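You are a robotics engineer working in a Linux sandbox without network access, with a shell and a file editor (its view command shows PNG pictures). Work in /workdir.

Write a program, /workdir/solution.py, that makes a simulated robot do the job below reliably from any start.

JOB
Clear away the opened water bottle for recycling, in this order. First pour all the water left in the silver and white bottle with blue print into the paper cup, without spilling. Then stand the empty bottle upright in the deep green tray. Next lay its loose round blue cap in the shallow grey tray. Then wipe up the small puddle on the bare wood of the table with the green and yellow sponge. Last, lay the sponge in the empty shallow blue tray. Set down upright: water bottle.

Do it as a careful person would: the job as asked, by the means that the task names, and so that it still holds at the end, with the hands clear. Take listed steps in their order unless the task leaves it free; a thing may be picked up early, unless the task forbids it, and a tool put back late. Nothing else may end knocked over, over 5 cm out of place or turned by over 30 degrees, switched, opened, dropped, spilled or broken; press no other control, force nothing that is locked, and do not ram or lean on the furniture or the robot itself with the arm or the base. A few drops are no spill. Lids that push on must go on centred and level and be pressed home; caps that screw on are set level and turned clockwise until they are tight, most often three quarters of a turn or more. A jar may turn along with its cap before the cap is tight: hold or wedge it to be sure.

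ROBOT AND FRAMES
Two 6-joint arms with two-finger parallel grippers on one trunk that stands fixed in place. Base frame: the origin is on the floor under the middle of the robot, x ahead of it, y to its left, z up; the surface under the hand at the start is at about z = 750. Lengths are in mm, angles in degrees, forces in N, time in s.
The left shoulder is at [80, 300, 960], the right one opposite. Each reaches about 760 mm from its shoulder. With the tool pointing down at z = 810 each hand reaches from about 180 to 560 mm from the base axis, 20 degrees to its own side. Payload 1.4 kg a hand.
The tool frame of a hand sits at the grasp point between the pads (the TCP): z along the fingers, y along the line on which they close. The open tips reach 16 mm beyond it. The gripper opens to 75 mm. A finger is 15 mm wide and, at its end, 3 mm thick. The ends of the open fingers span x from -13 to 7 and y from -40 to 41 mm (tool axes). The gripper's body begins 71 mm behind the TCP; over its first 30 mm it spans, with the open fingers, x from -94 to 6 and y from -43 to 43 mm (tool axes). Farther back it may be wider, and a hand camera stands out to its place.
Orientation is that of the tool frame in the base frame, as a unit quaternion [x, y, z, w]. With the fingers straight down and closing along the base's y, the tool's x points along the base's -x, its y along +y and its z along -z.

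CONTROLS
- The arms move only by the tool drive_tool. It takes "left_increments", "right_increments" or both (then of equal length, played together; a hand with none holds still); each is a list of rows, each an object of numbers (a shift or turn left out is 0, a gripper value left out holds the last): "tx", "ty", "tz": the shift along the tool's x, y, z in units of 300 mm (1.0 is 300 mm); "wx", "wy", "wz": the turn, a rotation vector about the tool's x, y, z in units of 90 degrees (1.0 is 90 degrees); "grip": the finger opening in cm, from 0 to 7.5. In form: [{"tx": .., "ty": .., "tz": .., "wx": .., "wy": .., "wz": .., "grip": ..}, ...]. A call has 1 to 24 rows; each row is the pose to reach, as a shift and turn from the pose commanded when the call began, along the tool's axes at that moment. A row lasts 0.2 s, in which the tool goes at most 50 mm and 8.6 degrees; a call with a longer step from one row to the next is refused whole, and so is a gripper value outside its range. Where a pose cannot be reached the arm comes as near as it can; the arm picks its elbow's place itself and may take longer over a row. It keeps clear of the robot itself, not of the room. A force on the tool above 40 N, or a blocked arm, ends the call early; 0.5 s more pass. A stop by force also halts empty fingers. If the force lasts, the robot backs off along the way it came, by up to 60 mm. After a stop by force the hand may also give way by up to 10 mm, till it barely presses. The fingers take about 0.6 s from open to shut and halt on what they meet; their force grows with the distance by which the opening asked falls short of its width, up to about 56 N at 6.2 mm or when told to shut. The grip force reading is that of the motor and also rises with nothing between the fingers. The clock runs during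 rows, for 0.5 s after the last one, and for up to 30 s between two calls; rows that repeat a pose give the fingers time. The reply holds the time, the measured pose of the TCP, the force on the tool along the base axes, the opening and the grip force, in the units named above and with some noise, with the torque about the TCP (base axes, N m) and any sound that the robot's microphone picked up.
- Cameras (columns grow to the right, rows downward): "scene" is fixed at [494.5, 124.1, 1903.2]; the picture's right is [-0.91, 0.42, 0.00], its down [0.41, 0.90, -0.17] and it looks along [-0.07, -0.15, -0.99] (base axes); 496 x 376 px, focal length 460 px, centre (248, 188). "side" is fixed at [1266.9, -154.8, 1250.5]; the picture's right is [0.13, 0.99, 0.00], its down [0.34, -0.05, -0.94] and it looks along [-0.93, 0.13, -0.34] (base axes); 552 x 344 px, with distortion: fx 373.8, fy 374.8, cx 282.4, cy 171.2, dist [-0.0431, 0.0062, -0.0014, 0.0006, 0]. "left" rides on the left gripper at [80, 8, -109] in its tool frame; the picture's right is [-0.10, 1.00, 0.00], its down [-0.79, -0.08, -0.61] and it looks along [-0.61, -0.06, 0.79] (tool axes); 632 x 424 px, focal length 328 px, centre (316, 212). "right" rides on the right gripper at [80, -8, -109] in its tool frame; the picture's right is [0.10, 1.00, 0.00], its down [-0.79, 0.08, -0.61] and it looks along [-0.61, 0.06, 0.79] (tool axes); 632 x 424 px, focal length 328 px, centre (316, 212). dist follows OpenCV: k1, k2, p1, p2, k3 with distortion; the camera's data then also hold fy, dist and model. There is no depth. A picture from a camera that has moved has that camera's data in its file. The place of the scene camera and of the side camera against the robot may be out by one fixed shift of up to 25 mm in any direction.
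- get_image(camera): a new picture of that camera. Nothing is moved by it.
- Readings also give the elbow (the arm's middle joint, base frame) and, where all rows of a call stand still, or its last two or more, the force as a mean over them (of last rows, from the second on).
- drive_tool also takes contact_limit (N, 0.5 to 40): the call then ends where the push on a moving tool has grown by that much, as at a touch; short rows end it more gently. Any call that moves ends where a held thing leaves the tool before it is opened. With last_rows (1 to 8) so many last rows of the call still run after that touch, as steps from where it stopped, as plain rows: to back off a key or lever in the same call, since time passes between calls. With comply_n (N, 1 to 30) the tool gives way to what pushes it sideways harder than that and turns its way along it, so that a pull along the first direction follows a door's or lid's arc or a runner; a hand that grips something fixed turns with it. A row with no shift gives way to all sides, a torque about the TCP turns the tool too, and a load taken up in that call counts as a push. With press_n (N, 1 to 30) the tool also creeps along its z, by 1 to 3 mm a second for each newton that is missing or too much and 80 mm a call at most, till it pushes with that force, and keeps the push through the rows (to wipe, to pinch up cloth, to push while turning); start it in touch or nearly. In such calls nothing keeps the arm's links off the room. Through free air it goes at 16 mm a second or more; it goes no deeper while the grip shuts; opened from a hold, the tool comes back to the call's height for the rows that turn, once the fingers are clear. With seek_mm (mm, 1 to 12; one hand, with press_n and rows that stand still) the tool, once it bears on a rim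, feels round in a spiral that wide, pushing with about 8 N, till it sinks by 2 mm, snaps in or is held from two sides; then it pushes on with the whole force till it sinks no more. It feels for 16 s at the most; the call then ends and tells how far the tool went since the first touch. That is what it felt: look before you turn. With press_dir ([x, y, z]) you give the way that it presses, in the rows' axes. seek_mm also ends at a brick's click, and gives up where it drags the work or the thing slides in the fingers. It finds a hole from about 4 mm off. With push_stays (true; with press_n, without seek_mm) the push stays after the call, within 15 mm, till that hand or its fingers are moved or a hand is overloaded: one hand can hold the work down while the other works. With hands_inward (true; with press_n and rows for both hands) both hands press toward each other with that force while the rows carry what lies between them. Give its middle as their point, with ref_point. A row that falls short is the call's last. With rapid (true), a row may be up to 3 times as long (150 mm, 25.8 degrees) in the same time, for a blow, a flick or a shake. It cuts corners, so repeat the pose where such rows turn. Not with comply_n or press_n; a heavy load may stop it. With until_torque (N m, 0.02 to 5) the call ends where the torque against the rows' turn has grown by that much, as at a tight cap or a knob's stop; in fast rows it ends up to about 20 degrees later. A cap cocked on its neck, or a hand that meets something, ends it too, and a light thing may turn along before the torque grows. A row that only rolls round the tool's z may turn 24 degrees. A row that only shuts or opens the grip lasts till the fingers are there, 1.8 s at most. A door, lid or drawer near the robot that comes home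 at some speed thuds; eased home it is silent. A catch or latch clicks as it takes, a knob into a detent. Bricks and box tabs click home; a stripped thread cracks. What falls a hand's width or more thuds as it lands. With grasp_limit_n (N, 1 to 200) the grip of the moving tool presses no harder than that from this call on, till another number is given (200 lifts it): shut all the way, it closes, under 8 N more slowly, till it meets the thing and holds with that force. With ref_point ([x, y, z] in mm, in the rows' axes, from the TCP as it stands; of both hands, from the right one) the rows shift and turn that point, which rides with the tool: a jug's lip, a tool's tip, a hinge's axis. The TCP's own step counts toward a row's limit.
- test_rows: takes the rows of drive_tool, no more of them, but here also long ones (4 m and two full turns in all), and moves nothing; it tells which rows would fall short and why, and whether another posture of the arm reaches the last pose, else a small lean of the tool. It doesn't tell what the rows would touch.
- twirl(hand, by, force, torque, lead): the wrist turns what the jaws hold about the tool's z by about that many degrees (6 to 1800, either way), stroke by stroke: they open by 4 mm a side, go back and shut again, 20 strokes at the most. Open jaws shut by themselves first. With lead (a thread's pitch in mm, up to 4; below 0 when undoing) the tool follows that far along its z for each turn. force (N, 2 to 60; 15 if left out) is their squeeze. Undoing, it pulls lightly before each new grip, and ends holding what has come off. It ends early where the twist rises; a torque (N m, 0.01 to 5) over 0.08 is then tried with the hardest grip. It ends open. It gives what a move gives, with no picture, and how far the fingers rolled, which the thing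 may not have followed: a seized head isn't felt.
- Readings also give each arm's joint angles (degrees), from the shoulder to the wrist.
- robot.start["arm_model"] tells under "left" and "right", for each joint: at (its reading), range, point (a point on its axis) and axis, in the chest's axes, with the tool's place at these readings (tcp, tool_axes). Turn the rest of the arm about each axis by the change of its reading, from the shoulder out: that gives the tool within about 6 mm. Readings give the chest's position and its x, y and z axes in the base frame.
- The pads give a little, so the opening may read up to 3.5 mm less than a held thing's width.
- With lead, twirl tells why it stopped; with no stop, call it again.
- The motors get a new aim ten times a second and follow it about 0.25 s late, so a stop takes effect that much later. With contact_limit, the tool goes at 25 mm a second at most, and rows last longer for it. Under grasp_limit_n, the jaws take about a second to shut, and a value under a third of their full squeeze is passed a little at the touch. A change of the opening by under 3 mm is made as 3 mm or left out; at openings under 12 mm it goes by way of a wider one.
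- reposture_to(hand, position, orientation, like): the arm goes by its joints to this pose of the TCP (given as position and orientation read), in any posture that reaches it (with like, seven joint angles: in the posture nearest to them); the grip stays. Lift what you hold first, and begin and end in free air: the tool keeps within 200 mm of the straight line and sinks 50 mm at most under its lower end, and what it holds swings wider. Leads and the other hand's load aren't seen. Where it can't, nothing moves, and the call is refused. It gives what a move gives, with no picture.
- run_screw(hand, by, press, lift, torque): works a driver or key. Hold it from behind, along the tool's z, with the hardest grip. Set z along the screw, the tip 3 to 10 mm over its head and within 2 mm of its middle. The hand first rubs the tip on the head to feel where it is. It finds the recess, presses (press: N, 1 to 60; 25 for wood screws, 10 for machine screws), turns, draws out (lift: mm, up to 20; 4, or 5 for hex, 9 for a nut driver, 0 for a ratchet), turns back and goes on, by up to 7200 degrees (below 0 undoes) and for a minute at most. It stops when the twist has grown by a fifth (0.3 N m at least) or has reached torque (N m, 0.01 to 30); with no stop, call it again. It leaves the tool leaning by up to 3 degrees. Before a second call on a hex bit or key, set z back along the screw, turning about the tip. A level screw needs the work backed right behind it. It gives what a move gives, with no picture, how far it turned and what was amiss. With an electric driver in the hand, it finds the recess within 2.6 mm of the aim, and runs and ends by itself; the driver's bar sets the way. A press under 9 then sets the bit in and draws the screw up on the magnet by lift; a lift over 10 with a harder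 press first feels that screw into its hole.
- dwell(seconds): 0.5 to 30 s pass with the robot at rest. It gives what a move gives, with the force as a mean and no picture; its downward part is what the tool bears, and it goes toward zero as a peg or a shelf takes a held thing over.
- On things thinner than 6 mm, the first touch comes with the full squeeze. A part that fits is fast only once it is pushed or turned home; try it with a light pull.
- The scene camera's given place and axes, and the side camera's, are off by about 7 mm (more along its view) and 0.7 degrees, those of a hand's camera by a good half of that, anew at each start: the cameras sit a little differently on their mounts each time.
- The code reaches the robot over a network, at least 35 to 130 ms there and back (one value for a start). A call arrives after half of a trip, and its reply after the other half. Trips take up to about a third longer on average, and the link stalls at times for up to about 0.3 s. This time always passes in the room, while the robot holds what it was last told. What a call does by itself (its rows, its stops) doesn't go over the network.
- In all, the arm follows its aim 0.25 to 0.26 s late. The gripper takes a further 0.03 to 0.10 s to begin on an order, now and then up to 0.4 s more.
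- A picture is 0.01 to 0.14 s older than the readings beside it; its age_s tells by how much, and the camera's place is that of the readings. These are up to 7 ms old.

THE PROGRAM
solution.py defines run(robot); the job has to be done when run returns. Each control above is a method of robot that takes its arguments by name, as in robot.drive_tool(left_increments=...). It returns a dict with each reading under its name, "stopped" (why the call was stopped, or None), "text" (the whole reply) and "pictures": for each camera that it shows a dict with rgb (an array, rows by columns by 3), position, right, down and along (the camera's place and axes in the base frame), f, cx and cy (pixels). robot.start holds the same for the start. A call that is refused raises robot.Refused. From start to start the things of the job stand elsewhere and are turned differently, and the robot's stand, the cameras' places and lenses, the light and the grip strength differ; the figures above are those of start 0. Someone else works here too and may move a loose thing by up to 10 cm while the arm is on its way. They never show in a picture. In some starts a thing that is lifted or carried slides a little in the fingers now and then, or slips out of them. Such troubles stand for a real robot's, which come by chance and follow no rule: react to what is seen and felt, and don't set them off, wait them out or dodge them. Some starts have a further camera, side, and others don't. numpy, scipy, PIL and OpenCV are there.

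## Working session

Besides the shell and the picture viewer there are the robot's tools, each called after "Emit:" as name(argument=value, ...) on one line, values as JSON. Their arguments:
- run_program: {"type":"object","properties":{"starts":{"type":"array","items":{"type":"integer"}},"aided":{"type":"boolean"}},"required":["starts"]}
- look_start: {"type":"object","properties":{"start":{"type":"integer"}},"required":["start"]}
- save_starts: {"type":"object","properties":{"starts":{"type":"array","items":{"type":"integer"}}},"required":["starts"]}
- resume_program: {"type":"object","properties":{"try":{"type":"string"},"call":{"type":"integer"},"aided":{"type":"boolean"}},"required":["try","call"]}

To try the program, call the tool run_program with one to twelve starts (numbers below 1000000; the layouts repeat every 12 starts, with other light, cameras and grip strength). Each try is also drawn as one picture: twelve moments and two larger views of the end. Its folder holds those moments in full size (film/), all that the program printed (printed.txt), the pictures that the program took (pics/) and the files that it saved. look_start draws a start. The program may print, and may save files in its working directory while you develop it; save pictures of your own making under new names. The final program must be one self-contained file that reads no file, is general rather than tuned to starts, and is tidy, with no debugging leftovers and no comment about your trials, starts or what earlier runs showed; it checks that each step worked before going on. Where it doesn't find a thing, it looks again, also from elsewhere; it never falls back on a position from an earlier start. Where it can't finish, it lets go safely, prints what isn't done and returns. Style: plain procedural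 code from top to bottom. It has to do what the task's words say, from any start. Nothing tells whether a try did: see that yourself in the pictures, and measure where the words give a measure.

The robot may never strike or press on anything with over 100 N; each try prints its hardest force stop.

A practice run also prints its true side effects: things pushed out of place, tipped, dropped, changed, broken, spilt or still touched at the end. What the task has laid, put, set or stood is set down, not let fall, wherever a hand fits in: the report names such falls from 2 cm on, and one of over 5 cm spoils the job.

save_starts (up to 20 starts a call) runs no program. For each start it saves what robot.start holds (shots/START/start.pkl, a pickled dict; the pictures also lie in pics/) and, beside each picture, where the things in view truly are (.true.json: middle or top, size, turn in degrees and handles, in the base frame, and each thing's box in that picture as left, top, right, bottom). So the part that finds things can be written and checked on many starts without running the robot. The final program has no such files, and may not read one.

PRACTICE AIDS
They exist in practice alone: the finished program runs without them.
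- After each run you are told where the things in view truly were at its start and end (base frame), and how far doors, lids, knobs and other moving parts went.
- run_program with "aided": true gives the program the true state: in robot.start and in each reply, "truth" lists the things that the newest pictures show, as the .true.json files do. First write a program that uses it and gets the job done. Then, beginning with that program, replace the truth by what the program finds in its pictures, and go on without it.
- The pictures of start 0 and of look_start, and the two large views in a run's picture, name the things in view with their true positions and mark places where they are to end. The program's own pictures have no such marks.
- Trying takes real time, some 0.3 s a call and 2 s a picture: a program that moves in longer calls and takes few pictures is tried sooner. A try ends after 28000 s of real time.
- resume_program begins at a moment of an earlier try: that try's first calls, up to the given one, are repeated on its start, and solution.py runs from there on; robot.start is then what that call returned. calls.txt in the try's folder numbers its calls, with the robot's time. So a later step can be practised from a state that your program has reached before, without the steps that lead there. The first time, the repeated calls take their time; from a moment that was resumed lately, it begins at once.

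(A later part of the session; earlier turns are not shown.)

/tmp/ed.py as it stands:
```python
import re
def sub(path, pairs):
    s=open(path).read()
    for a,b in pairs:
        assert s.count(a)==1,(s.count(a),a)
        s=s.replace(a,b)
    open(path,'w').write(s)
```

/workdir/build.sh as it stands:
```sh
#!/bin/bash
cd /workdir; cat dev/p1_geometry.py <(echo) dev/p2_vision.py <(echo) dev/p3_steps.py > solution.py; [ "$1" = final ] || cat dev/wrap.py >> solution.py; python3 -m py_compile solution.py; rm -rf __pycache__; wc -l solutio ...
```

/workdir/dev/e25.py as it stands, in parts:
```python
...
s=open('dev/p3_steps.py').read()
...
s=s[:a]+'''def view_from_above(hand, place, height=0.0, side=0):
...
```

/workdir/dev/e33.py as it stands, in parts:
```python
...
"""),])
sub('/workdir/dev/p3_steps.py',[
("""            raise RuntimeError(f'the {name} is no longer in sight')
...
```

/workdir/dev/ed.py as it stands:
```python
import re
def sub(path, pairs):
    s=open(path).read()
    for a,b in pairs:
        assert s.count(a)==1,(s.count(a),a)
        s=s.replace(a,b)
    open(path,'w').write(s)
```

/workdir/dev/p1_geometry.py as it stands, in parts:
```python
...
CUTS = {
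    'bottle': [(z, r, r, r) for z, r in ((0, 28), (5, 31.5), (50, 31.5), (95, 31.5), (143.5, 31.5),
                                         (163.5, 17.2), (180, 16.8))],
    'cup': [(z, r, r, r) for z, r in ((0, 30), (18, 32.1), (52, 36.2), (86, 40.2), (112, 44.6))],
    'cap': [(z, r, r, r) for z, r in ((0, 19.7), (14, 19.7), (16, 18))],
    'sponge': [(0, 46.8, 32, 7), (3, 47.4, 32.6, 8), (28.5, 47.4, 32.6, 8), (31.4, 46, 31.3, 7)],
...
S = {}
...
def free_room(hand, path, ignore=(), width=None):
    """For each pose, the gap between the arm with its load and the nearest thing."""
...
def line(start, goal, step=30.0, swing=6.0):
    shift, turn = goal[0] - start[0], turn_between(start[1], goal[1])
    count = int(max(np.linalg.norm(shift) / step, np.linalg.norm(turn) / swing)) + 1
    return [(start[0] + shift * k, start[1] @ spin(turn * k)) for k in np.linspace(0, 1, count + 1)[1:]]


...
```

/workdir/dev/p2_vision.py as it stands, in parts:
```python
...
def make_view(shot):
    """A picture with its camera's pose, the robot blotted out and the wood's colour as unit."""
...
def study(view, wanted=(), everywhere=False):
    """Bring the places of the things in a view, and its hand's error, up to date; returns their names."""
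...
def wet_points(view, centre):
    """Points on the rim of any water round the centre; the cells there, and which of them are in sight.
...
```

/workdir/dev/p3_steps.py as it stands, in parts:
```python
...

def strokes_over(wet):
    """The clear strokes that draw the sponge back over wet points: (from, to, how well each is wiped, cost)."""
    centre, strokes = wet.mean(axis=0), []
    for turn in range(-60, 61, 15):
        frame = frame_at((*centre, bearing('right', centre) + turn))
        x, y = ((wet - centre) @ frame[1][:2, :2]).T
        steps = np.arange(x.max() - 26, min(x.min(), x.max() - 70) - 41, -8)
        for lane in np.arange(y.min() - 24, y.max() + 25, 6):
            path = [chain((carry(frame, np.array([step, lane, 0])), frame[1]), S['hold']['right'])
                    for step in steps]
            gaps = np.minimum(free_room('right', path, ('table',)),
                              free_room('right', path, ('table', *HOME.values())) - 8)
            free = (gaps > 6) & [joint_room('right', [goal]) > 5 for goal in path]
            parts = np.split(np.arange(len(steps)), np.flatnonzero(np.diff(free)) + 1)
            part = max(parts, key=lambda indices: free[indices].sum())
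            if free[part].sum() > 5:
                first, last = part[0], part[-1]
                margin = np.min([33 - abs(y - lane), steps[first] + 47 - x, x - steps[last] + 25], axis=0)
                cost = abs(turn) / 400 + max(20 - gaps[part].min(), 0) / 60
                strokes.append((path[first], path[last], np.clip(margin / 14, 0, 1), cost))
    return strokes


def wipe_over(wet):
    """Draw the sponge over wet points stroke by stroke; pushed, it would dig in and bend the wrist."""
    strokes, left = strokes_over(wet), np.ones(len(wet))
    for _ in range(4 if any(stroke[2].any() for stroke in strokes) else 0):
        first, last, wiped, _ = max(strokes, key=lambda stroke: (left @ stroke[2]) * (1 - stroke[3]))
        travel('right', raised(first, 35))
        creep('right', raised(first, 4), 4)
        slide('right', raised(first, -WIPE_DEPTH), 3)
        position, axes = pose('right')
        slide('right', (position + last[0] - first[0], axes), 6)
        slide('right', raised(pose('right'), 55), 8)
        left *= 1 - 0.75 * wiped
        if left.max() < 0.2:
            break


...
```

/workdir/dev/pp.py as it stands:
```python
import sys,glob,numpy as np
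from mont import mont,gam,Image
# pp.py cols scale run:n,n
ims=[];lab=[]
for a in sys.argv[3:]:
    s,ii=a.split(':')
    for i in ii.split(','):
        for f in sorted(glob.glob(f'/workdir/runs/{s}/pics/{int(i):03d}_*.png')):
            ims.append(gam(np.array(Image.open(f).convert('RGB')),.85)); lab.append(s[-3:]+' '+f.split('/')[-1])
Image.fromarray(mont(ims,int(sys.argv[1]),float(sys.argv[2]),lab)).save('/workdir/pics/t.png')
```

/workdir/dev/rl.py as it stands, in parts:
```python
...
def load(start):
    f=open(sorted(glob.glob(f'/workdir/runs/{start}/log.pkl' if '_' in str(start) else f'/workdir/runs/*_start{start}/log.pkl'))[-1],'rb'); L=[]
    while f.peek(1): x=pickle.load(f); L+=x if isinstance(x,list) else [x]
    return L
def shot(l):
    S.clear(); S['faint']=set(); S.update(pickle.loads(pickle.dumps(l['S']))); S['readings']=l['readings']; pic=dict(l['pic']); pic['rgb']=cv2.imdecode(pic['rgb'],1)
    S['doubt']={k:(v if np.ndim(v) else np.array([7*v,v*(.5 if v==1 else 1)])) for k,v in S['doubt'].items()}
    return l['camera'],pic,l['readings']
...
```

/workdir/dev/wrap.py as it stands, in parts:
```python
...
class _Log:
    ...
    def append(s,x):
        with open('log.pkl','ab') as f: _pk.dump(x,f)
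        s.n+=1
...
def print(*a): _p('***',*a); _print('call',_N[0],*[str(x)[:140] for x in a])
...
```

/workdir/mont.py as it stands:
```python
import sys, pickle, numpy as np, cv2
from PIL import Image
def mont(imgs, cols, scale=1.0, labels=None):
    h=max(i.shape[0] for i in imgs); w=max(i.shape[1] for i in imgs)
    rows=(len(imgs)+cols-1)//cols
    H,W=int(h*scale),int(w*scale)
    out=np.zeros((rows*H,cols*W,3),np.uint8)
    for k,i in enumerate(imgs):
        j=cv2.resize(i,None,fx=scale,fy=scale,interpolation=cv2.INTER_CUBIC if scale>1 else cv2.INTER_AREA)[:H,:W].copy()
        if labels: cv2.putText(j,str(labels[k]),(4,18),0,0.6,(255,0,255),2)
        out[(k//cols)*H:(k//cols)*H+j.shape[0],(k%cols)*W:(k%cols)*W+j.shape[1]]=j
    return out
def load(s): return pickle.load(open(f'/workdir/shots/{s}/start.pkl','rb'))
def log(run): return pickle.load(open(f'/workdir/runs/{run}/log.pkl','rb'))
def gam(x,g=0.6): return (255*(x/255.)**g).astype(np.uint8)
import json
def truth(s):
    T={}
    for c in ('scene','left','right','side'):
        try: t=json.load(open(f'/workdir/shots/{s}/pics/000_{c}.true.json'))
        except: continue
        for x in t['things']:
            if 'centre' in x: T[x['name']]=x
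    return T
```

```bash
cd /workdir && cat > dev/tc4.py <<'E'
from rl import *
import rl
for run in sys.argv[1:]:
    L=load(run); i=next(i for i,l in enumerate(L) if 'see_water' in l['who']); wet=[]
    for l in L[i:i+2]:
        v=make_view(shot(l)); study(v); wet.append(wet_points(v,S['puddle'].mean(axis=0))[0])
    wet=np.vstack([S['puddle']]+wet); print(run,'puddle',wet.mean(axis=0),'cup',S['places']['cup'],'nearest wet',np.linalg.norm(wet-S['places']['cup'][:2],axis=1).min().round())
    strokes,left=strokes_over(wet),np.ones(len(wet)); others=[n for n in CUTS if n!='cup']+['table']
    for _ in range(4):
        first,last,wiped,cost=max(strokes,key=lambda s:(left@s[2])*(1-s[3])); left*=1-.75*wiped
        path=line(first,last,8); g=free_room('right',[first]+path,others); h=S['held']['right']
        print('  ',first[0],last[0],'gap',g.min().round(),'at',g.argmin(),'hand only',free_room('right',[first]+path,others,45).min().round(),'cost',round(cost,2),'left',left.max().round(2),left.mean().round(2))
        if left.max()<.2: break
E
./py dev/tc4.py 019_start401 018_start502 018_start410; grep 'go [0-9]* wipe/wipe_over ' runs/019_start401/dev.txt | cut -c1-135 | head -12
```

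```text
019_start401 puddle [ 560.5 -142. ] cup [575.6 -15.8   0. ] nearest wet 78.0
   [ 568.5 -158.6  781.3] [ 483.3 -114.3  781.3] gap 37.0 at 7 hand only 36.0 cost 0.12 left 1.0 0.51
   [ 563.4 -122.8  781.3] [ 489.3 -170.1  781.3] gap 21.0 at 0 hand only 20.0 cost 0.16 left 1.0 0.25
   [ 577.7 -155.7  781.3] [ 493.8 -182.2  781.3] gap 47.0 at 0 hand only 46.0 cost 0.0 left 0.41 0.12
   [ 566.9 -121.4  781.3] [ 483.  -147.9  781.3] gap 16.0 at 0 hand only 16.0 cost 0.2 left 0.26 0.06
018_start502 puddle [578.7 -88.9] cup [528.4  50.7  -0. ] nearest wet 107.0
   [581.1 -74.7 779.3] [ 499.6 -107.8  779.3] gap 41.0 at 0 hand only 41.0 cost 0.0 left 1.0 0.53
   [ 588.8 -110.1  779.3] [ 501.5 -121.1  779.3] gap 72.0 at 5 hand only 72.0 cost 0.06 left 0.84 0.25
   [578.8 -69.1 779.3] [ 497.3 -102.3  779.3] gap 35.0 at 0 hand only 35.0 cost 0.0 left 0.84 0.14
   [ 588.8 -110.1  779.3] [ 501.5 -121.1  779.3] gap 72.0 at 5 hand only 72.0 cost 0.06 left 0.7 0.07
018_start410 puddle [ 480.1 -135.7] cup [490.7 -20.3  -0. ] nearest wet 67.0
   [ 499.7 -144.2  780.5] [ 404.3 -154.8  780.5] gap 29.0 at 0 hand only 29.0 cost 0.04 left 1.0 0.54
   [ 466.4 -126.8  780.5] [ 416.4 -189.3  780.5] gap 19.0 at 0 hand only 20.0 cost 0.23 left 1.0 0.3
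   [ 500.4 -150.1  780.5] [ 405.  -160.7  780.5] gap 35.0 at 0 hand only 35.0 cost 0.05 left 1.0 0.18
   [ 475.7 -125.2  780.5] [ 411.2 -172.7  780.5] gap 17.0 at 0 hand only 17.0 cost 0.23 left 0.73 0.1
 go 201 wipe/wipe_over right 4 t 282.7 at [ 572.6 -158.1  780.2] err [4.1 0.5 9. ] 0.9 F [0.2, 0.3, 3.1] w 43.4 5.9
 go 202 wipe/wipe_over right 16 t 286.5 at [ 499.9 -116.9  778.3] err [12.5 -3.1 -1.9] 2.5 F [5.4, 1.9, 0.4] w 43.5 6.6
 go 203 wipe/wipe_over right 7 t 288.5 at [ 483.5 -118.7  816.8] err [-16.4  -1.8 -16.5] 4.3 F [0.9, -0.6, -2.1] w 43.4 5.9
 go 211 wipe/wipe_over right 6 t 299.1 at [ 569.6 -122.6  780.2] err [6.1 0.2 9. ] 1.7 F [-8.0, -4.4, 5.2] w 43.4 5.4
 go 212 wipe/wipe_over right 15 t 302.7 at [ 506.  -163.1  779. ] err [10.6  6.8 -1.2] 2.0 F [3.8, 2.4, -0.4] w 43.5 6.3
 go 213 wipe/wipe_over right 7 t 304.7 at [ 486.4 -170.9  812.6] err [-19.6  -7.8 -21.4] 5.3 F [-0.7, 1.1, -2.9] w 43.4 5.7
 go 222 wipe/wipe_over right 5 t 314.3 at [ 578.7 -154.   779. ] err [1.  1.7 7.7] 0.3 F [-2.3, -1.5, 3.9] w 43.5 6.1
 go 223 wipe/wipe_over right 15 t 317.9 at [ 512.9 -175.6  778.5] err [18.1  4.9 -0.4] 3.6 F [7.0, 2.8, 0.0] w 43.5 6.5
 go 224 wipe/wipe_over right 7 t 319.9 at [ 492.6 -181.3  814.2] err [-20.3  -5.7 -19.3] 5.3 F [-1.4, -1.0, -2.4] w 43.4 5.8
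 go 232 wipe/wipe_over right 5 t 327.9 at [ 569.7 -120.1  779.5] err [2.8 1.4 8.2] 0.7 F [-3.5, -0.3, 4.2] w 43.5 5.4
 go 233 wipe/wipe_over right 15 t 331.5 at [ 499.9 -142.9  778.8] err [14.2  3.6 -0.7] 2.9 F [5.4, 1.5, -0.6] w 43.5 5.9
 go 234 wipe/wipe_over right 7 t 333.5 at [ 482.4 -149.   814.8] err [-17.5  -6.  -19. ] 5.1 F [0.0, -1.0, -3.7] w 43.4 5.8
```

```bash
cd /workdir && cat > dev/tc5.py <<'E'
from rl import *
import rl,inspect
from multiprocessing import Pool
src=open('dev/p3_steps.py').read(); src=src[src.index('def strokes_over'):src.index('def wipe_over')]
def one(run):
    L=load(run); i=next(i for i,l in enumerate(L) if 'see_water' in l['who']); wet=[]
    for l in L[i:i+2]:
        v=make_view(shot(l)); study(v); wet.append(wet_points(v,S['puddle'].mean(axis=0))[0])
    wet=np.vstack([S['puddle']]+wet); o=f"{run[-3:]} L{int(run[-3:])%12:2d}"
    core=np.arange(len(wet))<len(S['puddle'])
    for m in (8,14,20):
        exec(src.replace('HOME.values())) - 8',f'HOME.values())) - {m}'),rl.__dict__)
        strokes,left=rl.strokes_over(wet),np.ones(len(wet)); others=[n for n in CUTS if n!='cup']+['table']; G=[]
        for _ in range(4):
            first,last,wiped,cost=max(strokes,key=lambda s:(left@s[2])*(1-s[3])); left*=1-.75*wiped
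            G.append(free_room('right',[first]+line(first,last,8),others).min())
            if left.max()<.2: break
        o+=f" | gap {min(G):3.0f} left {left[core].max():.2f} {left[core].mean():.2f} n{len(strokes):3d}"
    return o
runs=[r.split('/')[-1] for r in sorted(glob.glob('/workdir/runs/018_*')+glob.glob('/workdir/runs/014_*')+glob.glob('/workdir/runs/019_*'))]
with Pool(2) as p: print('\n'.join(sorted(p.map(one,runs),key=lambda s:s[4:7])))
E
./py dev/tc5.py
```

```text
300 L 0 | gap 116 left 0.21 0.06 n173 | gap 116 left 0.21 0.06 n173 | gap 116 left 0.21 0.06 n172
504 L 0 | gap 113 left 0.23 0.06 n168 | gap 113 left 0.23 0.06 n167 | gap 113 left 0.23 0.06 n165
301 L 1 | gap  66 left 0.12 0.06 n191 | gap  66 left 0.12 0.06 n191 | gap  66 left 0.12 0.06 n190
505 L 1 | gap  67 left 0.29 0.07 n184 | gap  67 left 0.29 0.07 n184 | gap  67 left 0.29 0.07 n184
302 L 2 | gap  16 left 0.36 0.09 n 93 | gap  20 left 0.46 0.13 n 83 | gap  26 left 0.63 0.13 n 77
410 L 2 | gap  17 left 0.39 0.09 n 95 | gap  20 left 0.54 0.09 n 87 | gap  27 left 0.42 0.09 n 80
506 L 2 | gap  17 left 0.37 0.08 n 94 | gap  20 left 0.55 0.09 n 85 | gap  29 left 0.57 0.10 n 77
303 L 3 | gap  47 left 0.35 0.07 n146 | gap  47 left 0.35 0.07 n141 | gap  47 left 0.35 0.07 n137
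507 L 3 | gap  40 left 0.17 0.06 n143 | gap  40 left 0.17 0.06 n140 | gap  40 left 0.17 0.06 n137
304 L 4 | gap  27 left 0.18 0.06 n171 | gap  33 left 0.23 0.06 n165 | gap  33 left 0.24 0.06 n159
508 L 4 | gap  24 left 0.27 0.05 n166 | gap  28 left 0.25 0.07 n160 | gap  28 left 0.52 0.06 n153
305 L 5 | gap  27 left 0.17 0.02 n120 | gap  31 left 0.17 0.02 n114 | gap  27 left 0.17 0.03 n105
509 L 5 | gap  15 left 0.34 0.06 n127 | gap  25 left 0.25 0.06 n114 | gap  30 left 0.70 0.07 n101
401 L 5 | gap  16 left 0.13 0.05 n134 | gap  23 left 0.13 0.05 n129 | gap  27 left 0.19 0.07 n121
509 L 5 | gap  15 left 0.36 0.05 n126 | gap  27 left 0.25 0.05 n115 | gap  27 left 0.25 0.07 n105
306 L 6 | gap  80 left 0.15 0.06 n208 | gap  80 left 0.15 0.06 n207 | gap  80 left 0.15 0.06 n207
307 L 7 | gap  40 left 0.70 0.09 n120 | gap  40 left 0.70 0.09 n114 | gap  40 left 0.70 0.09 n103
308 L 8 | gap  15 left 0.84 0.12 n 83 | gap  20 left 0.84 0.13 n 73 | gap  27 left 0.84 0.19 n 55
404 L 8 | gap  15 left 0.43 0.06 n 75 | gap  23 left 0.56 0.05 n 66 | gap  27 left 0.88 0.07 n 55
500 L 8 | gap  15 left 0.32 0.07 n 77 | gap  23 left 0.33 0.08 n 65 | gap  26 left 0.57 0.12 n 51
309 L 9 | gap  16 left 0.17 0.06 n157 | gap  21 left 0.19 0.06 n151 | gap  26 left 0.52 0.10 n143
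501 L 9 | gap  15 left 0.20 0.07 n149 | gap  20 left 0.37 0.07 n140 | gap  29 left 0.32 0.06 n132
310 L10 | gap  35 left 0.27 0.07 n113 | gap  35 left 0.27 0.07 n105 | gap  38 left 0.33 0.08 n 98
502 L10 | gap  35 left 0.34 0.07 n113 | gap  35 left 0.34 0.07 n108 | gap  41 left 0.59 0.08 n 96
311 L11 | gap  66 left 0.19 0.06 n183 | gap  66 left 0.19 0.06 n182 | gap  66 left 0.19 0.06 n179
503 L11 | gap  69 left 0.30 0.07 n184 | gap  69 left 0.30 0.07 n182 | gap  69 left 0.30 0.07 n180
```

```bash
cd /workdir && ./py - <<'E'
from ed import sub
sub('dev/p3_steps.py',[("HOME.values())) - 8)","HOME.values())) - 14)")])
E
./build.sh; ls runs/015_start406/pics | grep png | awk -F_ '$1>=18 && $1<=110' | tr '\n' ' '; rm -f pics/t.png; ./py dev/pp.py 4 .5 015_start406:$(ls runs/015_start406/pics | grep png | awk -F_ '$1>=36 && $1<=110 {print $1+0}' | head -12 | paste -sd,)
```

```text
1501 solution.py
018_scene.png 019_scene.png 020_scene.png 022_left.png 025_left.png 031_left.png 034_left.png 039_left.png 047_left.png 051_left.png 053_left.png 054_scene.png 057_right.png 060_scene.png 061_scene.png 063_left.png 066_left.png 071_left.png 078_left.png 086_left.png 089_left.png 092_left.png 093_scene.png 095_right.png 099_left.png 101_right.png 102_left.png 104_right.png 106_left.png 108_right.png 109_left.png 
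```

View /workdir/pics/t.png

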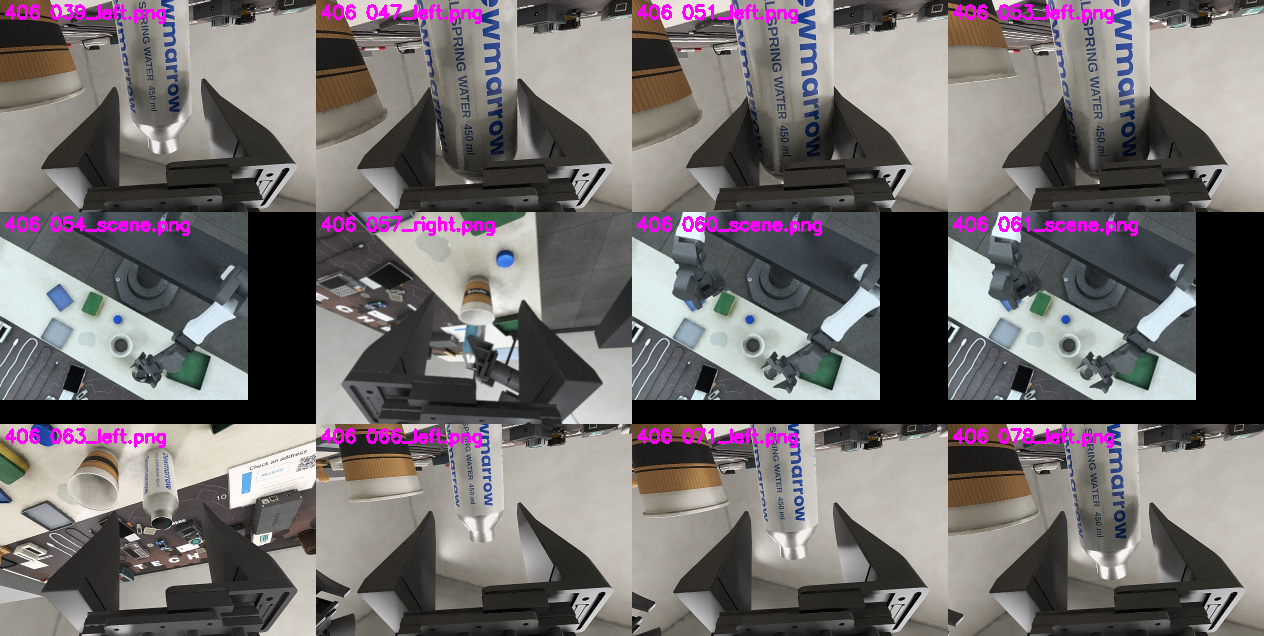

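Emit:
run_program(starts=[600,601,602,603,604,605,606,607,608,609,610,611])

```text
start 600: the program ran to its end; ended at 346 s after 273 calls; force stops 0; side effects: none; picture: runs/020_start600/film.png
truly, at the start (base frame, mm): water can middle [579.0, 146.0, 840.0], turned -147.0 degrees; paper cup middle [475.0, 46.0, 806.0], turned -175.0 degrees; green dice tray top [531.0, 292.0, 752.0], turned -11.0 degrees; water can cap middle [410.0, -100.0, 758.0], turned -90.0 degrees; grey plate tray top [599.0, -306.0, 752.0], turned -94.0 degrees; sponge middle [390.0, -242.0, 766.0]; blue card tray top [421.0, -358.0, 752.0], turned 177.0 degrees; blue card tray middle [421.0, -358.0, 755.0], turned 87.0 degrees; green dice tray middle [531.0, 292.0, 764.0], turned -101.0 degrees; grey plate tray middle [599.0, -306.0, 756.0], turned 176.0 degrees; round power plug middle [710.0, -235.0, 755.0], turned 90.0 degrees; laminated guide board middle [707.0, 330.0, 752.0], turned 180.0 degrees; touchscreen wallet side button middle [681.0, -107.0, 757.0], slid to -0.0 (shut 0.0, open 0.0); white charging plug middle [711.0, -435.0, 754.0], turned 90.0 degrees; black touchscreen wallet middle [716.0, -137.0, 756.0], turned -169.0 degrees; chip card reader middle [700.0, -516.0, 771.0], turned -180.0 degrees
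truly, at the end (base frame, mm): water can middle [537.0, 291.0, 842.0], turned -132.0 degrees; paper cup middle [475.0, 46.0, 806.0], turned -175.0 degrees; green dice tray top [531.0, 292.0, 752.0], turned -11.0 degrees; water can cap middle [599.0, -306.0, 760.0], turned -121.0 degrees; grey plate tray top [599.0, -306.0, 752.0], turned -94.0 degrees; sponge middle [424.0, -355.0, 768.0]; blue card tray top [425.0, -358.0, 752.0], turned 177.0 degrees; spray bottle trigger middle [410.0, -738.0, 975.0], turned to -0.0 degrees (shut 0.0, open 20.0); blue card tray middle [425.0, -358.0, 755.0], turned 87.0 degrees; spray bottle middle [410.0, -775.0, 885.0], turned -90.0 degrees
truly, parts that move: touchscreen wallet side button slides from 0 (shut) to 0 (open) mm: -0 at the start, -0 to -0 on the way, -0 at the end; spray bottle trigger turns from 0 (shut) to 20 (open) degrees: -0 at the start, -0 to -0 on the way, -0 at the end; cased miner fan turns from 0 (shut) to 360 (open) degrees: 0 at the start, 0 to 0 on the way, 0 at the end; centre punch tip slides from 0 (shut) to 12 (open) mm: -0 at the start, -0 to -0 on the way, -0 at the end
call 272 All done.

start 601: the program ran to its end; ended at 386 s after 279 calls; force stops 0; side effects: none; picture: runs/020_start601/film.png
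truly, at the start (base frame, mm): water can middle [443.0, 144.0, 840.0], turned 125.0 degrees; paper cup middle [579.0, 118.0, 806.0], turned -88.0 degrees; green dice tray top [485.0, 362.0, 752.0], turned -92.0 degrees; water can cap middle [410.0, 0.0, 758.0], turned -90.0 degrees; grey plate tray top [596.0, -233.0, 752.0], turned 97.0 degrees; sponge middle [393.0, -96.0, 766.0]; blue card tray top [464.0, -269.0, 752.0], turned -126.0 degrees; blue card tray middle [464.0, -269.0, 755.0], turned 144.0 degrees; green dice tray middle [485.0, 362.0, 764.0], turned 178.0 degrees; grey plate tray middle [596.0, -233.0, 756.0], turned 7.0 degrees; white charging plug middle [711.0, -335.0, 754.0], turned 90.0 degrees; chip card reader middle [700.0, -416.0, 771.0], turned -180.0 degrees; laminated guide board middle [707.0, 430.0, 752.0], turned 180.0 degrees; rubber stamp middle [660.0, -530.0, 790.0], turned -90.0 degrees; round power plug middle [710.0, -135.0, 755.0], turned 90.0 degrees; spray bottle middle [410.0, -675.0, 885.0], turned -90.0 degrees
truly, at the end (base frame, mm): water can middle [492.0, 354.0, 842.0], turned 176.0 degrees; paper cup middle [579.0, 118.0, 806.0], turned -88.0 degrees; green dice tray top [485.0, 362.0, 752.0], turned -92.0 degrees; water can cap middle [593.0, -233.0, 760.0], turned -130.0 degrees; grey plate tray top [596.0, -233.0, 752.0], turned 96.0 degrees; sponge middle [465.0, -266.0, 768.0]; blue card tray top [466.0, -266.0, 752.0], turned -126.0 degrees; spray bottle trigger middle [410.0, -638.0, 975.0], turned to -0.0 degrees (shut 0.0, open 20.0); spray bottle middle [410.0, -675.0, 885.0], turned -90.0 degrees; blue card tray middle [466.0, -266.0, 755.0], turned 144.0 degrees; green dice tray middle [485.0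, 362.0, 764.0], turned 178.0 degrees
truly, parts that move: spray bottle trigger turns from 0 (shut) to 20 (open) degrees: -0 at the start, -0 to -0 on the way, -0 at the end; cased miner fan turns from 0 (shut) to 360 (open) degrees: 0 at the start, 0 to 0 on the way, 0 at the end
call 278 All done.

start 602: the program ran to its end; ended at 206 s after 114 calls; force stops 0; side effects: water can tipped; spilled 10 ml or g; water can was dropped, not set down; sponge was laid on the spill, not wiped over it; something was spilt; picture: runs/020_start602/film.png
truly, at the start (base frame, mm): water can middle [547.0, 147.0, 840.0], turned 50.0 degrees; paper cup middle [507.0, -10.0, 806.0], turned 90.0 degrees; green dice tray top [447.0, 283.0, 752.0], turned 178.0 degrees; water can cap middle [360.0, -50.0, 758.0], turned -90.0 degrees; grey plate tray top [540.0, -250.0, 752.0], turned 0.0 degrees; sponge middle [374.0, -151.0, 766.0]; blue card tray top [379.0, -327.0, 752.0], turned -88.0 degrees; blue card tray middle [379.0, -327.0, 755.0], turned -178.0 degrees; green dice tray middle [447.0, 283.0, 764.0], turned 88.0 degrees; grey plate tray middle [540.0, -250.0, 756.0], turned -90.0 degrees; laminated guide board middle [657.0, 380.0, 752.0], turned 180.0 degrees; white charging plug middle [661.0, -385.0, 754.0], turned 90.0 degrees; round power plug middle [660.0, -185.0, 755.0], turned 90.0 degrees; chip card reader middle [650.0, -466.0, 771.0], turned -180.0 degrees; touchscreen wallet side button middle [631.0, -57.0, 757.0], slid to -0.0 (shut 0.0, open 0.0); black touchscreen wallet middle [666.0, -87.0, 756.0], turned -169.0 degrees
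truly, at the end (base frame, mm): water can middle [661.0, 168.0, 782.0], turned 93.0 degrees; paper cup middle [507.0, -10.0, 806.0], turned 90.0 degrees; green dice tray top [447.0, 283.0, 752.0], turned 178.0 degrees; water can cap middle [360.0, -50.0, 758.0], turned -90.0 degrees; grey plate tray top [540.0, -250.0, 752.0], turned 0.0 degrees; sponge middle [374.0, -151.0, 766.0]; blue card tray top [379.0, -327.0, 752.0], turned -88.0 degrees; spray bottle trigger middle [360.0, -688.0, 975.0], turned to -0.0 degrees (shut 0.0, open 20.0); spray bottle middle [360.0, -725.0, 885.0], turned -90.0 degrees; blue card tray middle [379.0, -327.0, 755.0], turned -178.0 degrees; green dice tray middle [447.0, 283.0, 764.0], turned 88.0 degrees
truly, parts that move: touchscreen wallet side button slides from 0 (shut) to 0 (open) mm: -0 at the start, -0 to -0 on the way, -0 at the end; spray bottle trigger turns from 0 (shut) to 20 (open) degrees: -0 at the start, -0 to -0 on the way, -0 at the end; cased miner fan turns from 0 (shut) to 360 (open) degrees: 0 at the start, 0 to 0.2 on the way, 0.2 at the end
call 44 pour: the bottle has shifted too far in the fingers
call 50 pour: the bottle slipped out of the fingers
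call 71 pour: the bottle is nowhere to be seen
call 92 pour: the bottle is nowhere to be seen
call 113 pour: the bottle is nowhere to be seen
call 113 Not done: pour, stand_bottle, lay_cap, wipe, lay_sponge, confirm

start 603: the program ran to its end; ended at 392 s after 304 calls; force stops 0; side effects: none; picture: runs/020_start603/film.png
truly, at the start (base frame, mm): water can middle [442.0, 3.0, 840.0], turned -13.0 degrees; paper cup middle [594.0, -19.0, 806.0], turned 27.0 degrees; green dice tray top [459.0, 250.0, 752.0], turned -83.0 degrees; water can cap middle [410.0, -100.0, 758.0], turned -90.0 degrees; grey plate tray top [590.0, -300.0, 752.0], turned 0.0 degrees; sponge middle [430.0, -201.0, 766.0]; blue card tray top [416.0, -355.0, 752.0], turned 10.0 degrees; blue card tray middle [416.0, -355.0, 755.0], turned -80.0 degrees; green dice tray middle [459.0, 250.0, 764.0], turned -173.0 degrees; grey plate tray middle [590.0, -300.0, 756.0], turned -90.0 degrees; laminated guide board middle [707.0, 330.0, 752.0], turned 180.0 degrees; round power plug middle [710.0, -235.0, 755.0], turned 90.0 degrees; white charging plug middle [711.0, -435.0, 754.0], turned 90.0 degrees; black touchscreen wallet middle [716.0, -137.0, 756.0], turned -169.0 degrees; chip card reader middle [700.0, -516.0, 771.0], turned -180.0 degrees; orange opening pick middle [727.0, -104.0, 751.0], turned 176.0 degrees
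truly, at the end (base frame, mm): water can middle [463.0, 247.0, 842.0], turned 39.0 degrees; paper cup middle [594.0, -19.0, 806.0], turned 27.0 degrees; green dice tray top [459.0, 250.0, 752.0], turned -83.0 degrees; water can cap middle [589.0, -302.0, 760.0], turned -51.0 degrees; grey plate tray top [590.0, -300.0, 752.0], turned 0.0 degrees; sponge middle [417.0, -353.0, 768.0]; blue card tray top [419.0, -354.0, 752.0], turned 10.0 degrees; spray bottle trigger middle [410.0, -738.0, 975.0], turned to -0.0 degrees (shut 0.0, open 20.0); blue card tray middle [419.0, -354.0, 755.0], turned -80.0 degrees; spray bottle middle [410.0, -775.0, 885.0], turned -90.0 degrees
truly, parts that move: spray bottle trigger turns from 0 (shut) to 20 (open) degrees: -0 at the start, -0 to -0 on the way, -0 at the end; cased miner fan turns from 0 (shut) to 360 (open) degrees: 0 at the start, 0 to 0 on the way, 0 at the end
call 303 All done.

start 604: the program ran to its end; ended at 367 s after 275 calls; force stops 0; side effects: none; picture: runs/020_start604/film.png
truly, at the start (base frame, mm): water can middle [513.0, 222.0, 840.0], turned -108.0 degrees; paper cup middle [526.0, 63.0, 806.0], turned 114.0 degrees; green dice tray top [453.0, 364.0, 752.0], turned 87.0 degrees; water can cap middle [410.0, 0.0, 758.0], turned -90.0 degrees; grey plate tray top [587.0, -300.0, 752.0], turned 3.0 degrees; sponge middle [407.0, -127.0, 766.0]; blue card tray top [443.0, -319.0, 752.0], turned -73.0 degrees; blue card tray middle [443.0, -319.0, 755.0], turned -163.0 degrees; green dice tray middle [453.0, 364.0, 764.0], turned -3.0 degrees; grey plate tray middle [587.0, -300.0, 756.0], turned -87.0 degrees; white charging plug middle [711.0, -335.0,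 754.0], turned 90.0 degrees; chip card reader middle [700.0, -416.0, 771.0], turned -180.0 degrees; spray bottle trigger middle [410.0, -638.0, 975.0], turned to -0.0 degrees (shut 0.0, open 20.0); rubber stamp middle [660.0, -530.0, 790.0], turned -90.0 degrees; laminated guide board middle [707.0, 430.0, 752.0], turned 180.0 degrees; spray bottle middle [410.0, -675.0, 885.0], turned -90.0 degrees
truly, at the end (base frame, mm): water can middle [459.0, 369.0, 842.0], turned -119.0 degrees; paper cup middle [526.0, 63.0, 806.0], turned 114.0 degrees; green dice tray top [453.0, 364.0, 752.0], turned 87.0 degrees; water can cap middle [590.0, -301.0, 760.0], turned -141.0 degrees; grey plate tray top [587.0, -300.0, 752.0], turned 3.0 degrees; sponge middle [446.0, -321.0, 771.0]; blue card tray top [443.0, -319.0, 752.0], turned -73.0 degrees; spray bottle trigger middle [410.0, -638.0, 975.0], turned to -0.0 degrees (shut 0.0, open 20.0); spray bottle middle [410.0, -675.0, 885.0], turned -90.0 degrees; green dice tray middle [453.0, 364.0, 764.0], turned -3.0 degrees; blue card tray middle [443.0, -319.0, 755.0], turned -163.0 degrees
truly, parts that move: spray bottle trigger turns from 0 (shut) to 20 (open) degrees: -0 at the start, -0 to -0 on the way, -0 at the end; cased miner fan turns from 0 (shut) to 360 (open) degrees: 0 at the start, 0 to 0 on the way, 0 at the end; touchscreen wallet side button slides from 0 (shut) to 0 (open) mm: -0 at the start, -0 to -0 on the way, -0 at the end
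call 274 All done.

start 605: the program ran to its end; ended at 349 s after 274 calls; force stops 0; side effects: none; picture: runs/020_start605/film.png
truly, at the start (base frame, mm): water can middle [421.0, 177.0, 840.0], turned -29.0 degrees; paper cup middle [553.0, -1.0, 806.0], turned 1.0 degrees; green dice tray top [438.0, 396.0, 752.0], turned 45.0 degrees; water can cap middle [410.0, -50.0, 758.0], turned -90.0 degrees; grey plate tray top [600.0, -264.0, 752.0], turned 96.0 degrees; sponge middle [454.0, -245.0, 766.0]; blue card tray top [557.0, -401.0, 752.0], turned 88.0 degrees; green dice tray middle [438.0, 396.0, 764.0], turned -45.0 degrees; blue card tray middle [557.0, -401.0, 755.0], turned -2.0 degrees; grey plate tray middle [600.0, -264.0, 756.0], turned 6.0 degrees; laminated guide board middle [707.0, 380.0, 752.0], turned 180.0 degrees; white charging plug middle [711.0, -385.0, 754.0], turned 90.0 degrees; round power plug middle [710.0, -185.0, 755.0], turned 90.0 degrees; chip card reader middle [700.0, -466.0, 771.0], turned -180.0 degrees; spray bottle trigger middle [410.0, -688.0, 975.0], turned to -0.0 degrees (shut 0.0, open 20.0); rubber stamp middle [660.0, -580.0, 790.0], turned -90.0 degrees
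truly, at the end (base frame, mm): water can middle [443.0, 397.0, 842.0], turned 63.0 degrees; paper cup middle [553.0, -1.0, 806.0], turned 1.0 degrees; green dice tray top [438.0, 396.0, 752.0], turned 45.0 degrees; water can cap middle [602.0, -264.0, 760.0], turned -94.0 degrees; grey plate tray top [600.0, -264.0, 752.0], turned 96.0 degrees; sponge middle [555.0, -405.0, 768.0]; blue card tray top [556.0, -405.0, 752.0], turned 89.0 degrees; spray bottle trigger middle [410.0, -688.0, 975.0], turned to -0.0 degrees (shut 0.0, open 20.0); spray bottle middle [410.0, -725.0, 885.0], turned -90.0 degrees; green dice tray middle [438.0, 396.0, 764.0], turned -45.0 degrees
truly, parts that move: spray bottle trigger turns from 0 (shut) to 20 (open) degrees: -0 at the start, -0 to -0 on the way, -0 at the end; cased miner fan turns from 0 (shut) to 360 (open) degrees: 0 at the start, 0 to 0 on the way, 0 at the end
call 273 All done.

start 606: the program ran to its end; ended at 368 s after 277 calls; force stops 0; side effects: none; picture: runs/020_start606/film.png
truly, at the start (base frame, mm): water can middle [449.0, 90.0, 840.0], turned 64.0 degrees; paper cup middle [599.0, 23.0, 806.0], turned -50.0 degrees; green dice tray top [456.0, 302.0, 752.0], turned -177.0 degrees; water can cap middle [410.0, -100.0, 758.0], turned -90.0 degrees; grey plate tray top [594.0, -363.0, 752.0], turned 100.0 degrees; sponge middle [445.0, -260.0, 766.0]; blue card tray top [446.0, -433.0, 752.0], turned -144.0 degrees; green dice tray middle [456.0, 302.0, 764.0], turned 93.0 degrees; blue card tray middle [446.0, -433.0, 755.0], turned 127.0 degrees; grey plate tray middle [594.0, -363.0, 756.0], turned 10.0 degrees; laminated guide board middle [707.0, 330.0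, 752.0], turned 180.0 degrees; round power plug middle [710.0, -235.0, 755.0], turned 90.0 degrees; white charging plug middle [711.0, -435.0, 754.0], turned 90.0 degrees; black touchscreen wallet middle [716.0, -137.0, 756.0], turned -169.0 degrees; chip card reader middle [700.0, -516.0, 771.0], turned -180.0 degrees; orange opening pick middle [727.0, -104.0, 751.0], turned 176.0 degrees
truly, at the end (base frame, mm): water can middle [458.0, 301.0, 842.0], turned 112.0 degrees; paper cup middle [599.0, 23.0, 806.0], turned -50.0 degrees; green dice tray top [456.0, 302.0, 752.0], turned -177.0 degrees; water can cap middle [596.0, -364.0, 760.0], turned -126.0 degrees; grey plate tray top [594.0, -363.0, 752.0], turned 100.0 degrees; sponge middle [446.0, -430.0, 768.0]; blue card tray top [447.0, -432.0, 752.0], turned -143.0 degrees; spray bottle trigger middle [410.0, -738.0, 975.0], turned to -0.0 degrees (shut 0.0, open 20.0); blue card tray middle [447.0, -432.0, 755.0], turned 127.0 degrees; spray bottle middle [410.0, -775.0, 885.0], turned -90.0 degrees; green dice tray middle [456.0, 302.0, 764.0], turned 93.0 degrees
truly, parts that move: spray bottle trigger turns from 0 (shut) to 20 (open) degrees: -0 at the start, -0 to -0 on the way, -0 at the end; cased miner fan turns from 0 (shut) to 360 (open) degrees: 0 at the start, 0 to 0 on the way, 0 at the end; centre punch tip slides from 0 (shut) to 12 (open) mm: -0 at the start, -0 to -0 on the way, -0 at the end
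call 276 All done.

start 607: the program ran to its end; ended at 358 s after 281 calls; force stops 0; side effects: none; picture: runs/020_start607/film.png
truly, at the start (base frame, mm): water can middle [420.0, 127.0, 840.0], turned 170.0 degrees; paper cup middle [450.0, 21.0, 806.0], turned 162.0 degrees; green dice tray top [411.0, 397.0, 752.0], turned 131.0 degrees; water can cap middle [360.0, -50.0, 758.0], turned -90.0 degrees; grey plate tray top [540.0, -250.0, 752.0], turned 0.0 degrees; sponge middle [340.0, -156.0, 766.0]; blue card tray top [495.0, -380.0, 752.0], turned -178.0 degrees; green dice tray middle [411.0, 397.0, 764.0], turned 41.0 degrees; blue card tray middle [495.0, -380.0, 755.0], turned 92.0 degrees; grey plate tray middle [540.0, -250.0, 756.0], turned -90.0 degrees; laminated guide board middle [657.0, 380.0, 752.0], turned 180.0 degrees; white charging plug middle [661.0, -385.0, 754.0], turned 90.0 degrees; round power plug middle [660.0, -185.0, 755.0], turned 90.0 degrees; chip card reader middle [650.0, -466.0, 771.0], turned -180.0 degrees; touchscreen wallet side button middle [631.0, -57.0, 757.0], slid to -0.0 (shut 0.0, open 0.0); rubber stamp middle [610.0, -580.0, 790.0], turned -90.0 degrees
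truly, at the end (base frame, mm): water can middle [413.0, 385.0, 842.0], turned -88.0 degrees; paper cup middle [450.0, 21.0, 806.0], turned 162.0 degrees; green dice tray top [411.0, 397.0, 752.0], turned 131.0 degrees; water can cap middle [543.0, -251.0, 760.0], turned -127.0 degrees; grey plate tray top [540.0, -250.0, 752.0], turned 0.0 degrees; sponge middle [495.0, -381.0, 768.0]; blue card tray top [496.0, -380.0, 752.0], turned -178.0 degrees; spray bottle trigger middle [360.0, -688.0, 975.0], turned to -0.0 degrees (shut 0.0, open 20.0); spray bottle middle [360.0, -725.0, 885.0], turned -90.0 degrees; green dice tray middle [411.0, 397.0, 764.0], turned 41.0 degrees; blue card tray middle [496.0, -380.0, 755.0], turned 92.0 degrees
truly, parts that move: touchscreen wallet side button slides from 0 (shut) to 0 (open) mm: -0 at the start, -0 to -0 on the way, -0 at the end; spray bottle trigger turns from 0 (shut) to 20 (open) degrees: -0 at the start, -0 to -0 on the way, -0 at the end; cased miner fan turns from 0 (shut) to 360 (open) degrees: 0 at the start, 0 to 0 on the way, 0 at the end
call 280 All done.

start 608: the program ran to its end; ended at 435 s after 322 calls; force stops 0; side effects: none; picture: runs/020_start608/film.png
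truly, at the start (base frame, mm): water can middle [482.0, 174.0, 840.0], turned 135.0 degrees; paper cup middle [545.0, 53.0, 806.0], turned 20.0 degrees; green dice tray top [534.0, 339.0, 752.0], turned -91.0 degrees; water can cap middle [410.0, 0.0, 758.0], turned -90.0 degrees; grey plate tray top [546.0, -197.0, 752.0], turned 11.0 degrees; sponge middle [384.0, -151.0, 766.0]; blue card tray top [448.0, -356.0, 752.0], turned -91.0 degrees; blue card tray middle [448.0, -356.0, 755.0], turned 179.0 degrees; green dice tray middle [534.0, 339.0, 764.0], turned 179.0 degrees; grey plate tray middle [546.0, -197.0, 756.0], turned -79.0 degrees; white charging plug middle [711.0, -335.0, 754.0], turned 90.0 degrees; chip card reader middle [700.0, -416.0, 771.0], turned -180.0 degrees; spray bottle trigger middle [410.0, -638.0, 975.0], turned to -0.0 degrees (shut 0.0, open 20.0); rubber stamp middle [660.0, -530.0, 790.0], turned -90.0 degrees; laminated guide board middle [707.0, 430.0, 752.0], turned 180.0 degrees; round power plug middle [710.0, -135.0, 755.0], turned 90.0 degrees
truly, at the end (base frame, mm): water can middle [541.0, 336.0, 842.0], turned 156.0 degrees; paper cup middle [545.0, 53.0, 806.0], turned 20.0 degrees; green dice tray top [534.0, 339.0, 752.0], turned -91.0 degrees; water can cap middle [549.0, -197.0, 760.0], turned -102.0 degrees; grey plate tray top [546.0, -197.0, 752.0], turned 11.0 degrees; sponge middle [448.0, -360.0, 768.0]; blue card tray top [448.0, -358.0, 752.0], turned -91.0 degrees; spray bottle trigger middle [410.0, -638.0, 975.0], turned to -0.0 degrees (shut 0.0, open 20.0); spray bottle middle [410.0, -675.0, 885.0], turned -90.0 degrees; blue card tray middle [448.0, -358.0, 755.0], turned 179.0 degrees
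truly, parts that move: spray bottle trigger turns from 0 (shut) to 20 (open) degrees: -0 at the start, -0 to -0 on the way, -0 at the end; cased miner fan turns from 0 (shut) to 360 (open) degrees: 0 at the start, 0 to 0 on the way, 0 at the end
call 321 All done.

start 609: the program ran to its end; ended at 384 s after 307 calls; force stops 0; side effects: none; picture: runs/020_start609/film.png
truly, at the start (base frame, mm): water can middle [530.0, 165.0, 840.0], turned 99.0 degrees; paper cup middle [489.0, 0.0, 806.0], turned -21.0 degrees; green dice tray top [465.0, 326.0, 752.0], turned 26.0 degrees; water can cap middle [360.0, -50.0, 758.0], turned -90.0 degrees; grey plate tray top [542.0, -282.0, 752.0], turned -91.0 degrees; sponge middle [382.0, -209.0, 766.0]; blue card tray top [400.0, -425.0, 752.0], turned 105.0 degrees; green dice tray middle [465.0, 326.0, 764.0], turned -64.0 degrees; blue card tray middle [400.0, -425.0, 755.0], turned 15.0 degrees; grey plate tray middle [542.0, -282.0, 756.0], turned 179.0 degrees; laminated guide board middle [657.0, 380.0, 752.0], turned 180.0 degrees; white charging plug middle [661.0, -385.0, 754.0], turned 90.0 degrees; round power plug middle [660.0, -185.0, 755.0], turned 90.0 degrees; chip card reader middle [650.0, -466.0, 771.0], turned -180.0 degrees; rubber stamp middle [610.0, -580.0, 790.0], turned -90.0 degrees; black touchscreen wallet middle [666.0, -87.0, 756.0], turned -169.0 degrees
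truly, at the end (base frame, mm): water can middle [462.0, 310.0, 842.0], turned 101.0 degrees; paper cup middle [489.0, 0.0, 806.0], turned -21.0 degrees; water can cap middle [543.0, -285.0, 760.0], turned -126.0 degrees; grey plate tray top [542.0, -282.0, 752.0], turned -91.0 degrees; sponge middle [398.0, -431.0, 768.0]; blue card tray top [402.0, -431.0, 752.0], turned 106.0 degrees; spray bottle trigger middle [360.0, -688.0, 975.0], turned to -0.0 degrees (shut 0.0, open 20.0); spray bottle middle [360.0, -725.0, 885.0], turned -90.0 degrees; blue card tray middle [402.0, -431.0, 755.0], turned 16.0 degrees; green dice tray middle [465.0, 326.0, 764.0], turned -64.0 degrees
truly, parts that move: spray bottle trigger turns from 0 (shut) to 20 (open) degrees: -0 at the start, -0 to -0 on the way, -0 at the end; touchscreen wallet side button slides from 0 (shut) to 0 (open) mm: -0 at the start, -0 to -0 on the way, -0 at the end; cased miner fan turns from 0 (shut) to 360 (open) degrees: 0 at the start, 0 to 0 on the way, 0 at the end; wallet up key slides from 0 (shut) to 1 (open) mm: -0 at the start, -0 to -0 on the way, -0 at the end; wallet delete key slides from 0 (shut) to 1 (open) mm: -0 at the start, -0 to -0 on the way, -0 at the end
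call 29 pour: the bottle is no longer in sight
call 306 All done.

start 610: the program ran to its end; ended at 362 s after 277 calls; force stops 0; side effects: none; picture: runs/020_start610/film.png
truly, at the start (base frame, mm): water can middle [555.0, 178.0, 840.0], turned 90.0 degrees; paper cup middle [499.0, 67.0, 806.0], turned -18.0 degrees; green dice tray top [439.0, 357.0, 752.0], turned 99.0 degrees; water can cap middle [410.0, 0.0, 758.0], turned -90.0 degrees; grey plate tray top [590.0, -200.0, 752.0], turned 0.0 degrees; sponge middle [405.0, -127.0, 766.0]; blue card tray top [449.0, -270.0, 752.0], turned 68.0 degrees; blue card tray middle [449.0, -270.0, 755.0], turned -22.0 degrees; green dice tray middle [439.0, 357.0, 764.0], turned 9.0 degrees; grey plate tray middle [590.0, -200.0, 756.0], turned -90.0 degrees; white charging plug middle [711.0, -335.0, 754.0], turned 90.0 degrees; chip card reader middle [700.0, -416.0, 771.0], turned -180.0 degrees; spray bottle trigger middle [410.0, -638.0, 975.0], turned to -0.0 degrees (shut 0.0, open 20.0); laminated guide board middle [707.0, 430.0, 752.0], turned 180.0 degrees; rubber stamp middle [660.0, -530.0, 790.0], turned -90.0 degrees; round power plug middle [710.0, -135.0, 755.0], turned 90.0 degrees
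truly, at the end (base frame, mm): water can middle [444.0, 353.0, 842.0], turned 152.0 degrees; paper cup middle [499.0, 67.0, 806.0], turned -18.0 degrees; green dice tray top [439.0, 357.0, 752.0], turned 99.0 degrees; water can cap middle [594.0, -200.0, 760.0], turned -121.0 degrees; grey plate tray top [590.0, -200.0, 752.0], turned 0.0 degrees; sponge middle [451.0, -267.0, 768.0]; blue card tray top [451.0, -267.0, 752.0], turned 67.0 degrees; spray bottle trigger middle [410.0, -638.0, 975.0], turned to -0.0 degrees (shut 0.0, open 20.0); spray bottle middle [410.0, -675.0, 885.0], turned -90.0 degrees; green dice tray middle [439.0, 357.0, 764.0], turned 9.0 degrees; blue card tray middle [451.0, -267.0, 755.0], turned -23.0 degrees
truly, parts that move: spray bottle trigger turns from 0 (shut) to 20 (open) degrees: -0 at the start, -0 to -0 on the way, -0 at the end; touchscreen wallet side button slides from 0 (shut) to 0 (open) mm: -0 at the start, -0 to -0 on the way, -0 at the end; cased miner fan turns from 0 (shut) to 360 (open) degrees: 0 at the start, 0 to 0 on the way, 0 at the end
call 276 All done.

start 611: the program ran to its end; ended at 341 s after 276 calls; force stops 0; side effects: none; picture: runs/020_start611/film.png
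truly, at the start (base frame, mm): water can middle [546.0, 230.0, 840.0], turned -78.0 degrees; paper cup middle [511.0, 108.0, 806.0], turned 11.0 degrees; green dice tray top [419.0, 439.0, 752.0], turned -137.0 degrees; water can cap middle [360.0, 0.0, 758.0], turned -90.0 degrees; grey plate tray top [548.0, -220.0, 752.0], turned 2.0 degrees; sponge middle [354.0, -125.0, 766.0]; blue card tray top [385.0, -329.0, 752.0], turned -169.0 degrees; blue card tray middle [385.0, -329.0, 755.0], turned 102.0 degrees; green dice tray middle [419.0, 439.0, 764.0], turned 133.0 degrees; grey plate tray middle [548.0, -220.0, 756.0], turned -88.0 degrees; white charging plug middle [661.0, -335.0, 754.0], turned 90.0 degrees; chip card reader middle [650.0, -416.0, 771.0], turned -180.0 degrees; laminated guide board middle [657.0, 430.0, 752.0], turned 180.0 degrees; rubber stamp middle [610.0, -530.0, 790.0], turned -90.0 degrees; round power plug middle [660.0, -135.0, 755.0], turned 90.0 degrees; spray bottle trigger middle [360.0, -638.0, 975.0], turned to -0.0 degrees (shut 0.0, open 20.0)
truly, at the end (base frame, mm): water can middle [423.0, 434.0, 842.0], turned -8.0 degrees; paper cup middle [511.0, 108.0, 806.0], turned 11.0 degrees; green dice tray top [419.0, 439.0, 752.0], turned -137.0 degrees; water can cap middle [548.0, -221.0, 760.0], turned -141.0 degrees; grey plate tray top [548.0, -220.0, 752.0], turned 2.0 degrees; sponge middle [386.0, -328.0, 768.0]; blue card tray top [385.0, -329.0, 752.0], turned -169.0 degrees; spray bottle trigger middle [360.0, -638.0, 975.0], turned to -0.0 degrees (shut 0.0, open 20.0); spray bottle middle [360.0, -675.0, 885.0], turned -90.0 degrees; green dice tray middle [419.0, 439.0, 764.0], turned 133.0 degrees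; blue card tray middle [385.0, -329.0, 755.0], turned 101.0 degrees
truly, parts that move: spray bottle trigger turns from 0 (shut) to 20 (open) degrees: -0 at the start, -0 to -0 on the way, -0 at the end; cased miner fan turns from 0 (shut) to 360 (open) degrees: 0 at the start, 0 to 0 on the way, 0 at the end; touchscreen wallet side button slides from 0 (shut) to 0 (open) mm: -0 at the start, -0 to -0 on the way, -0 at the end
call 275 All done.
```

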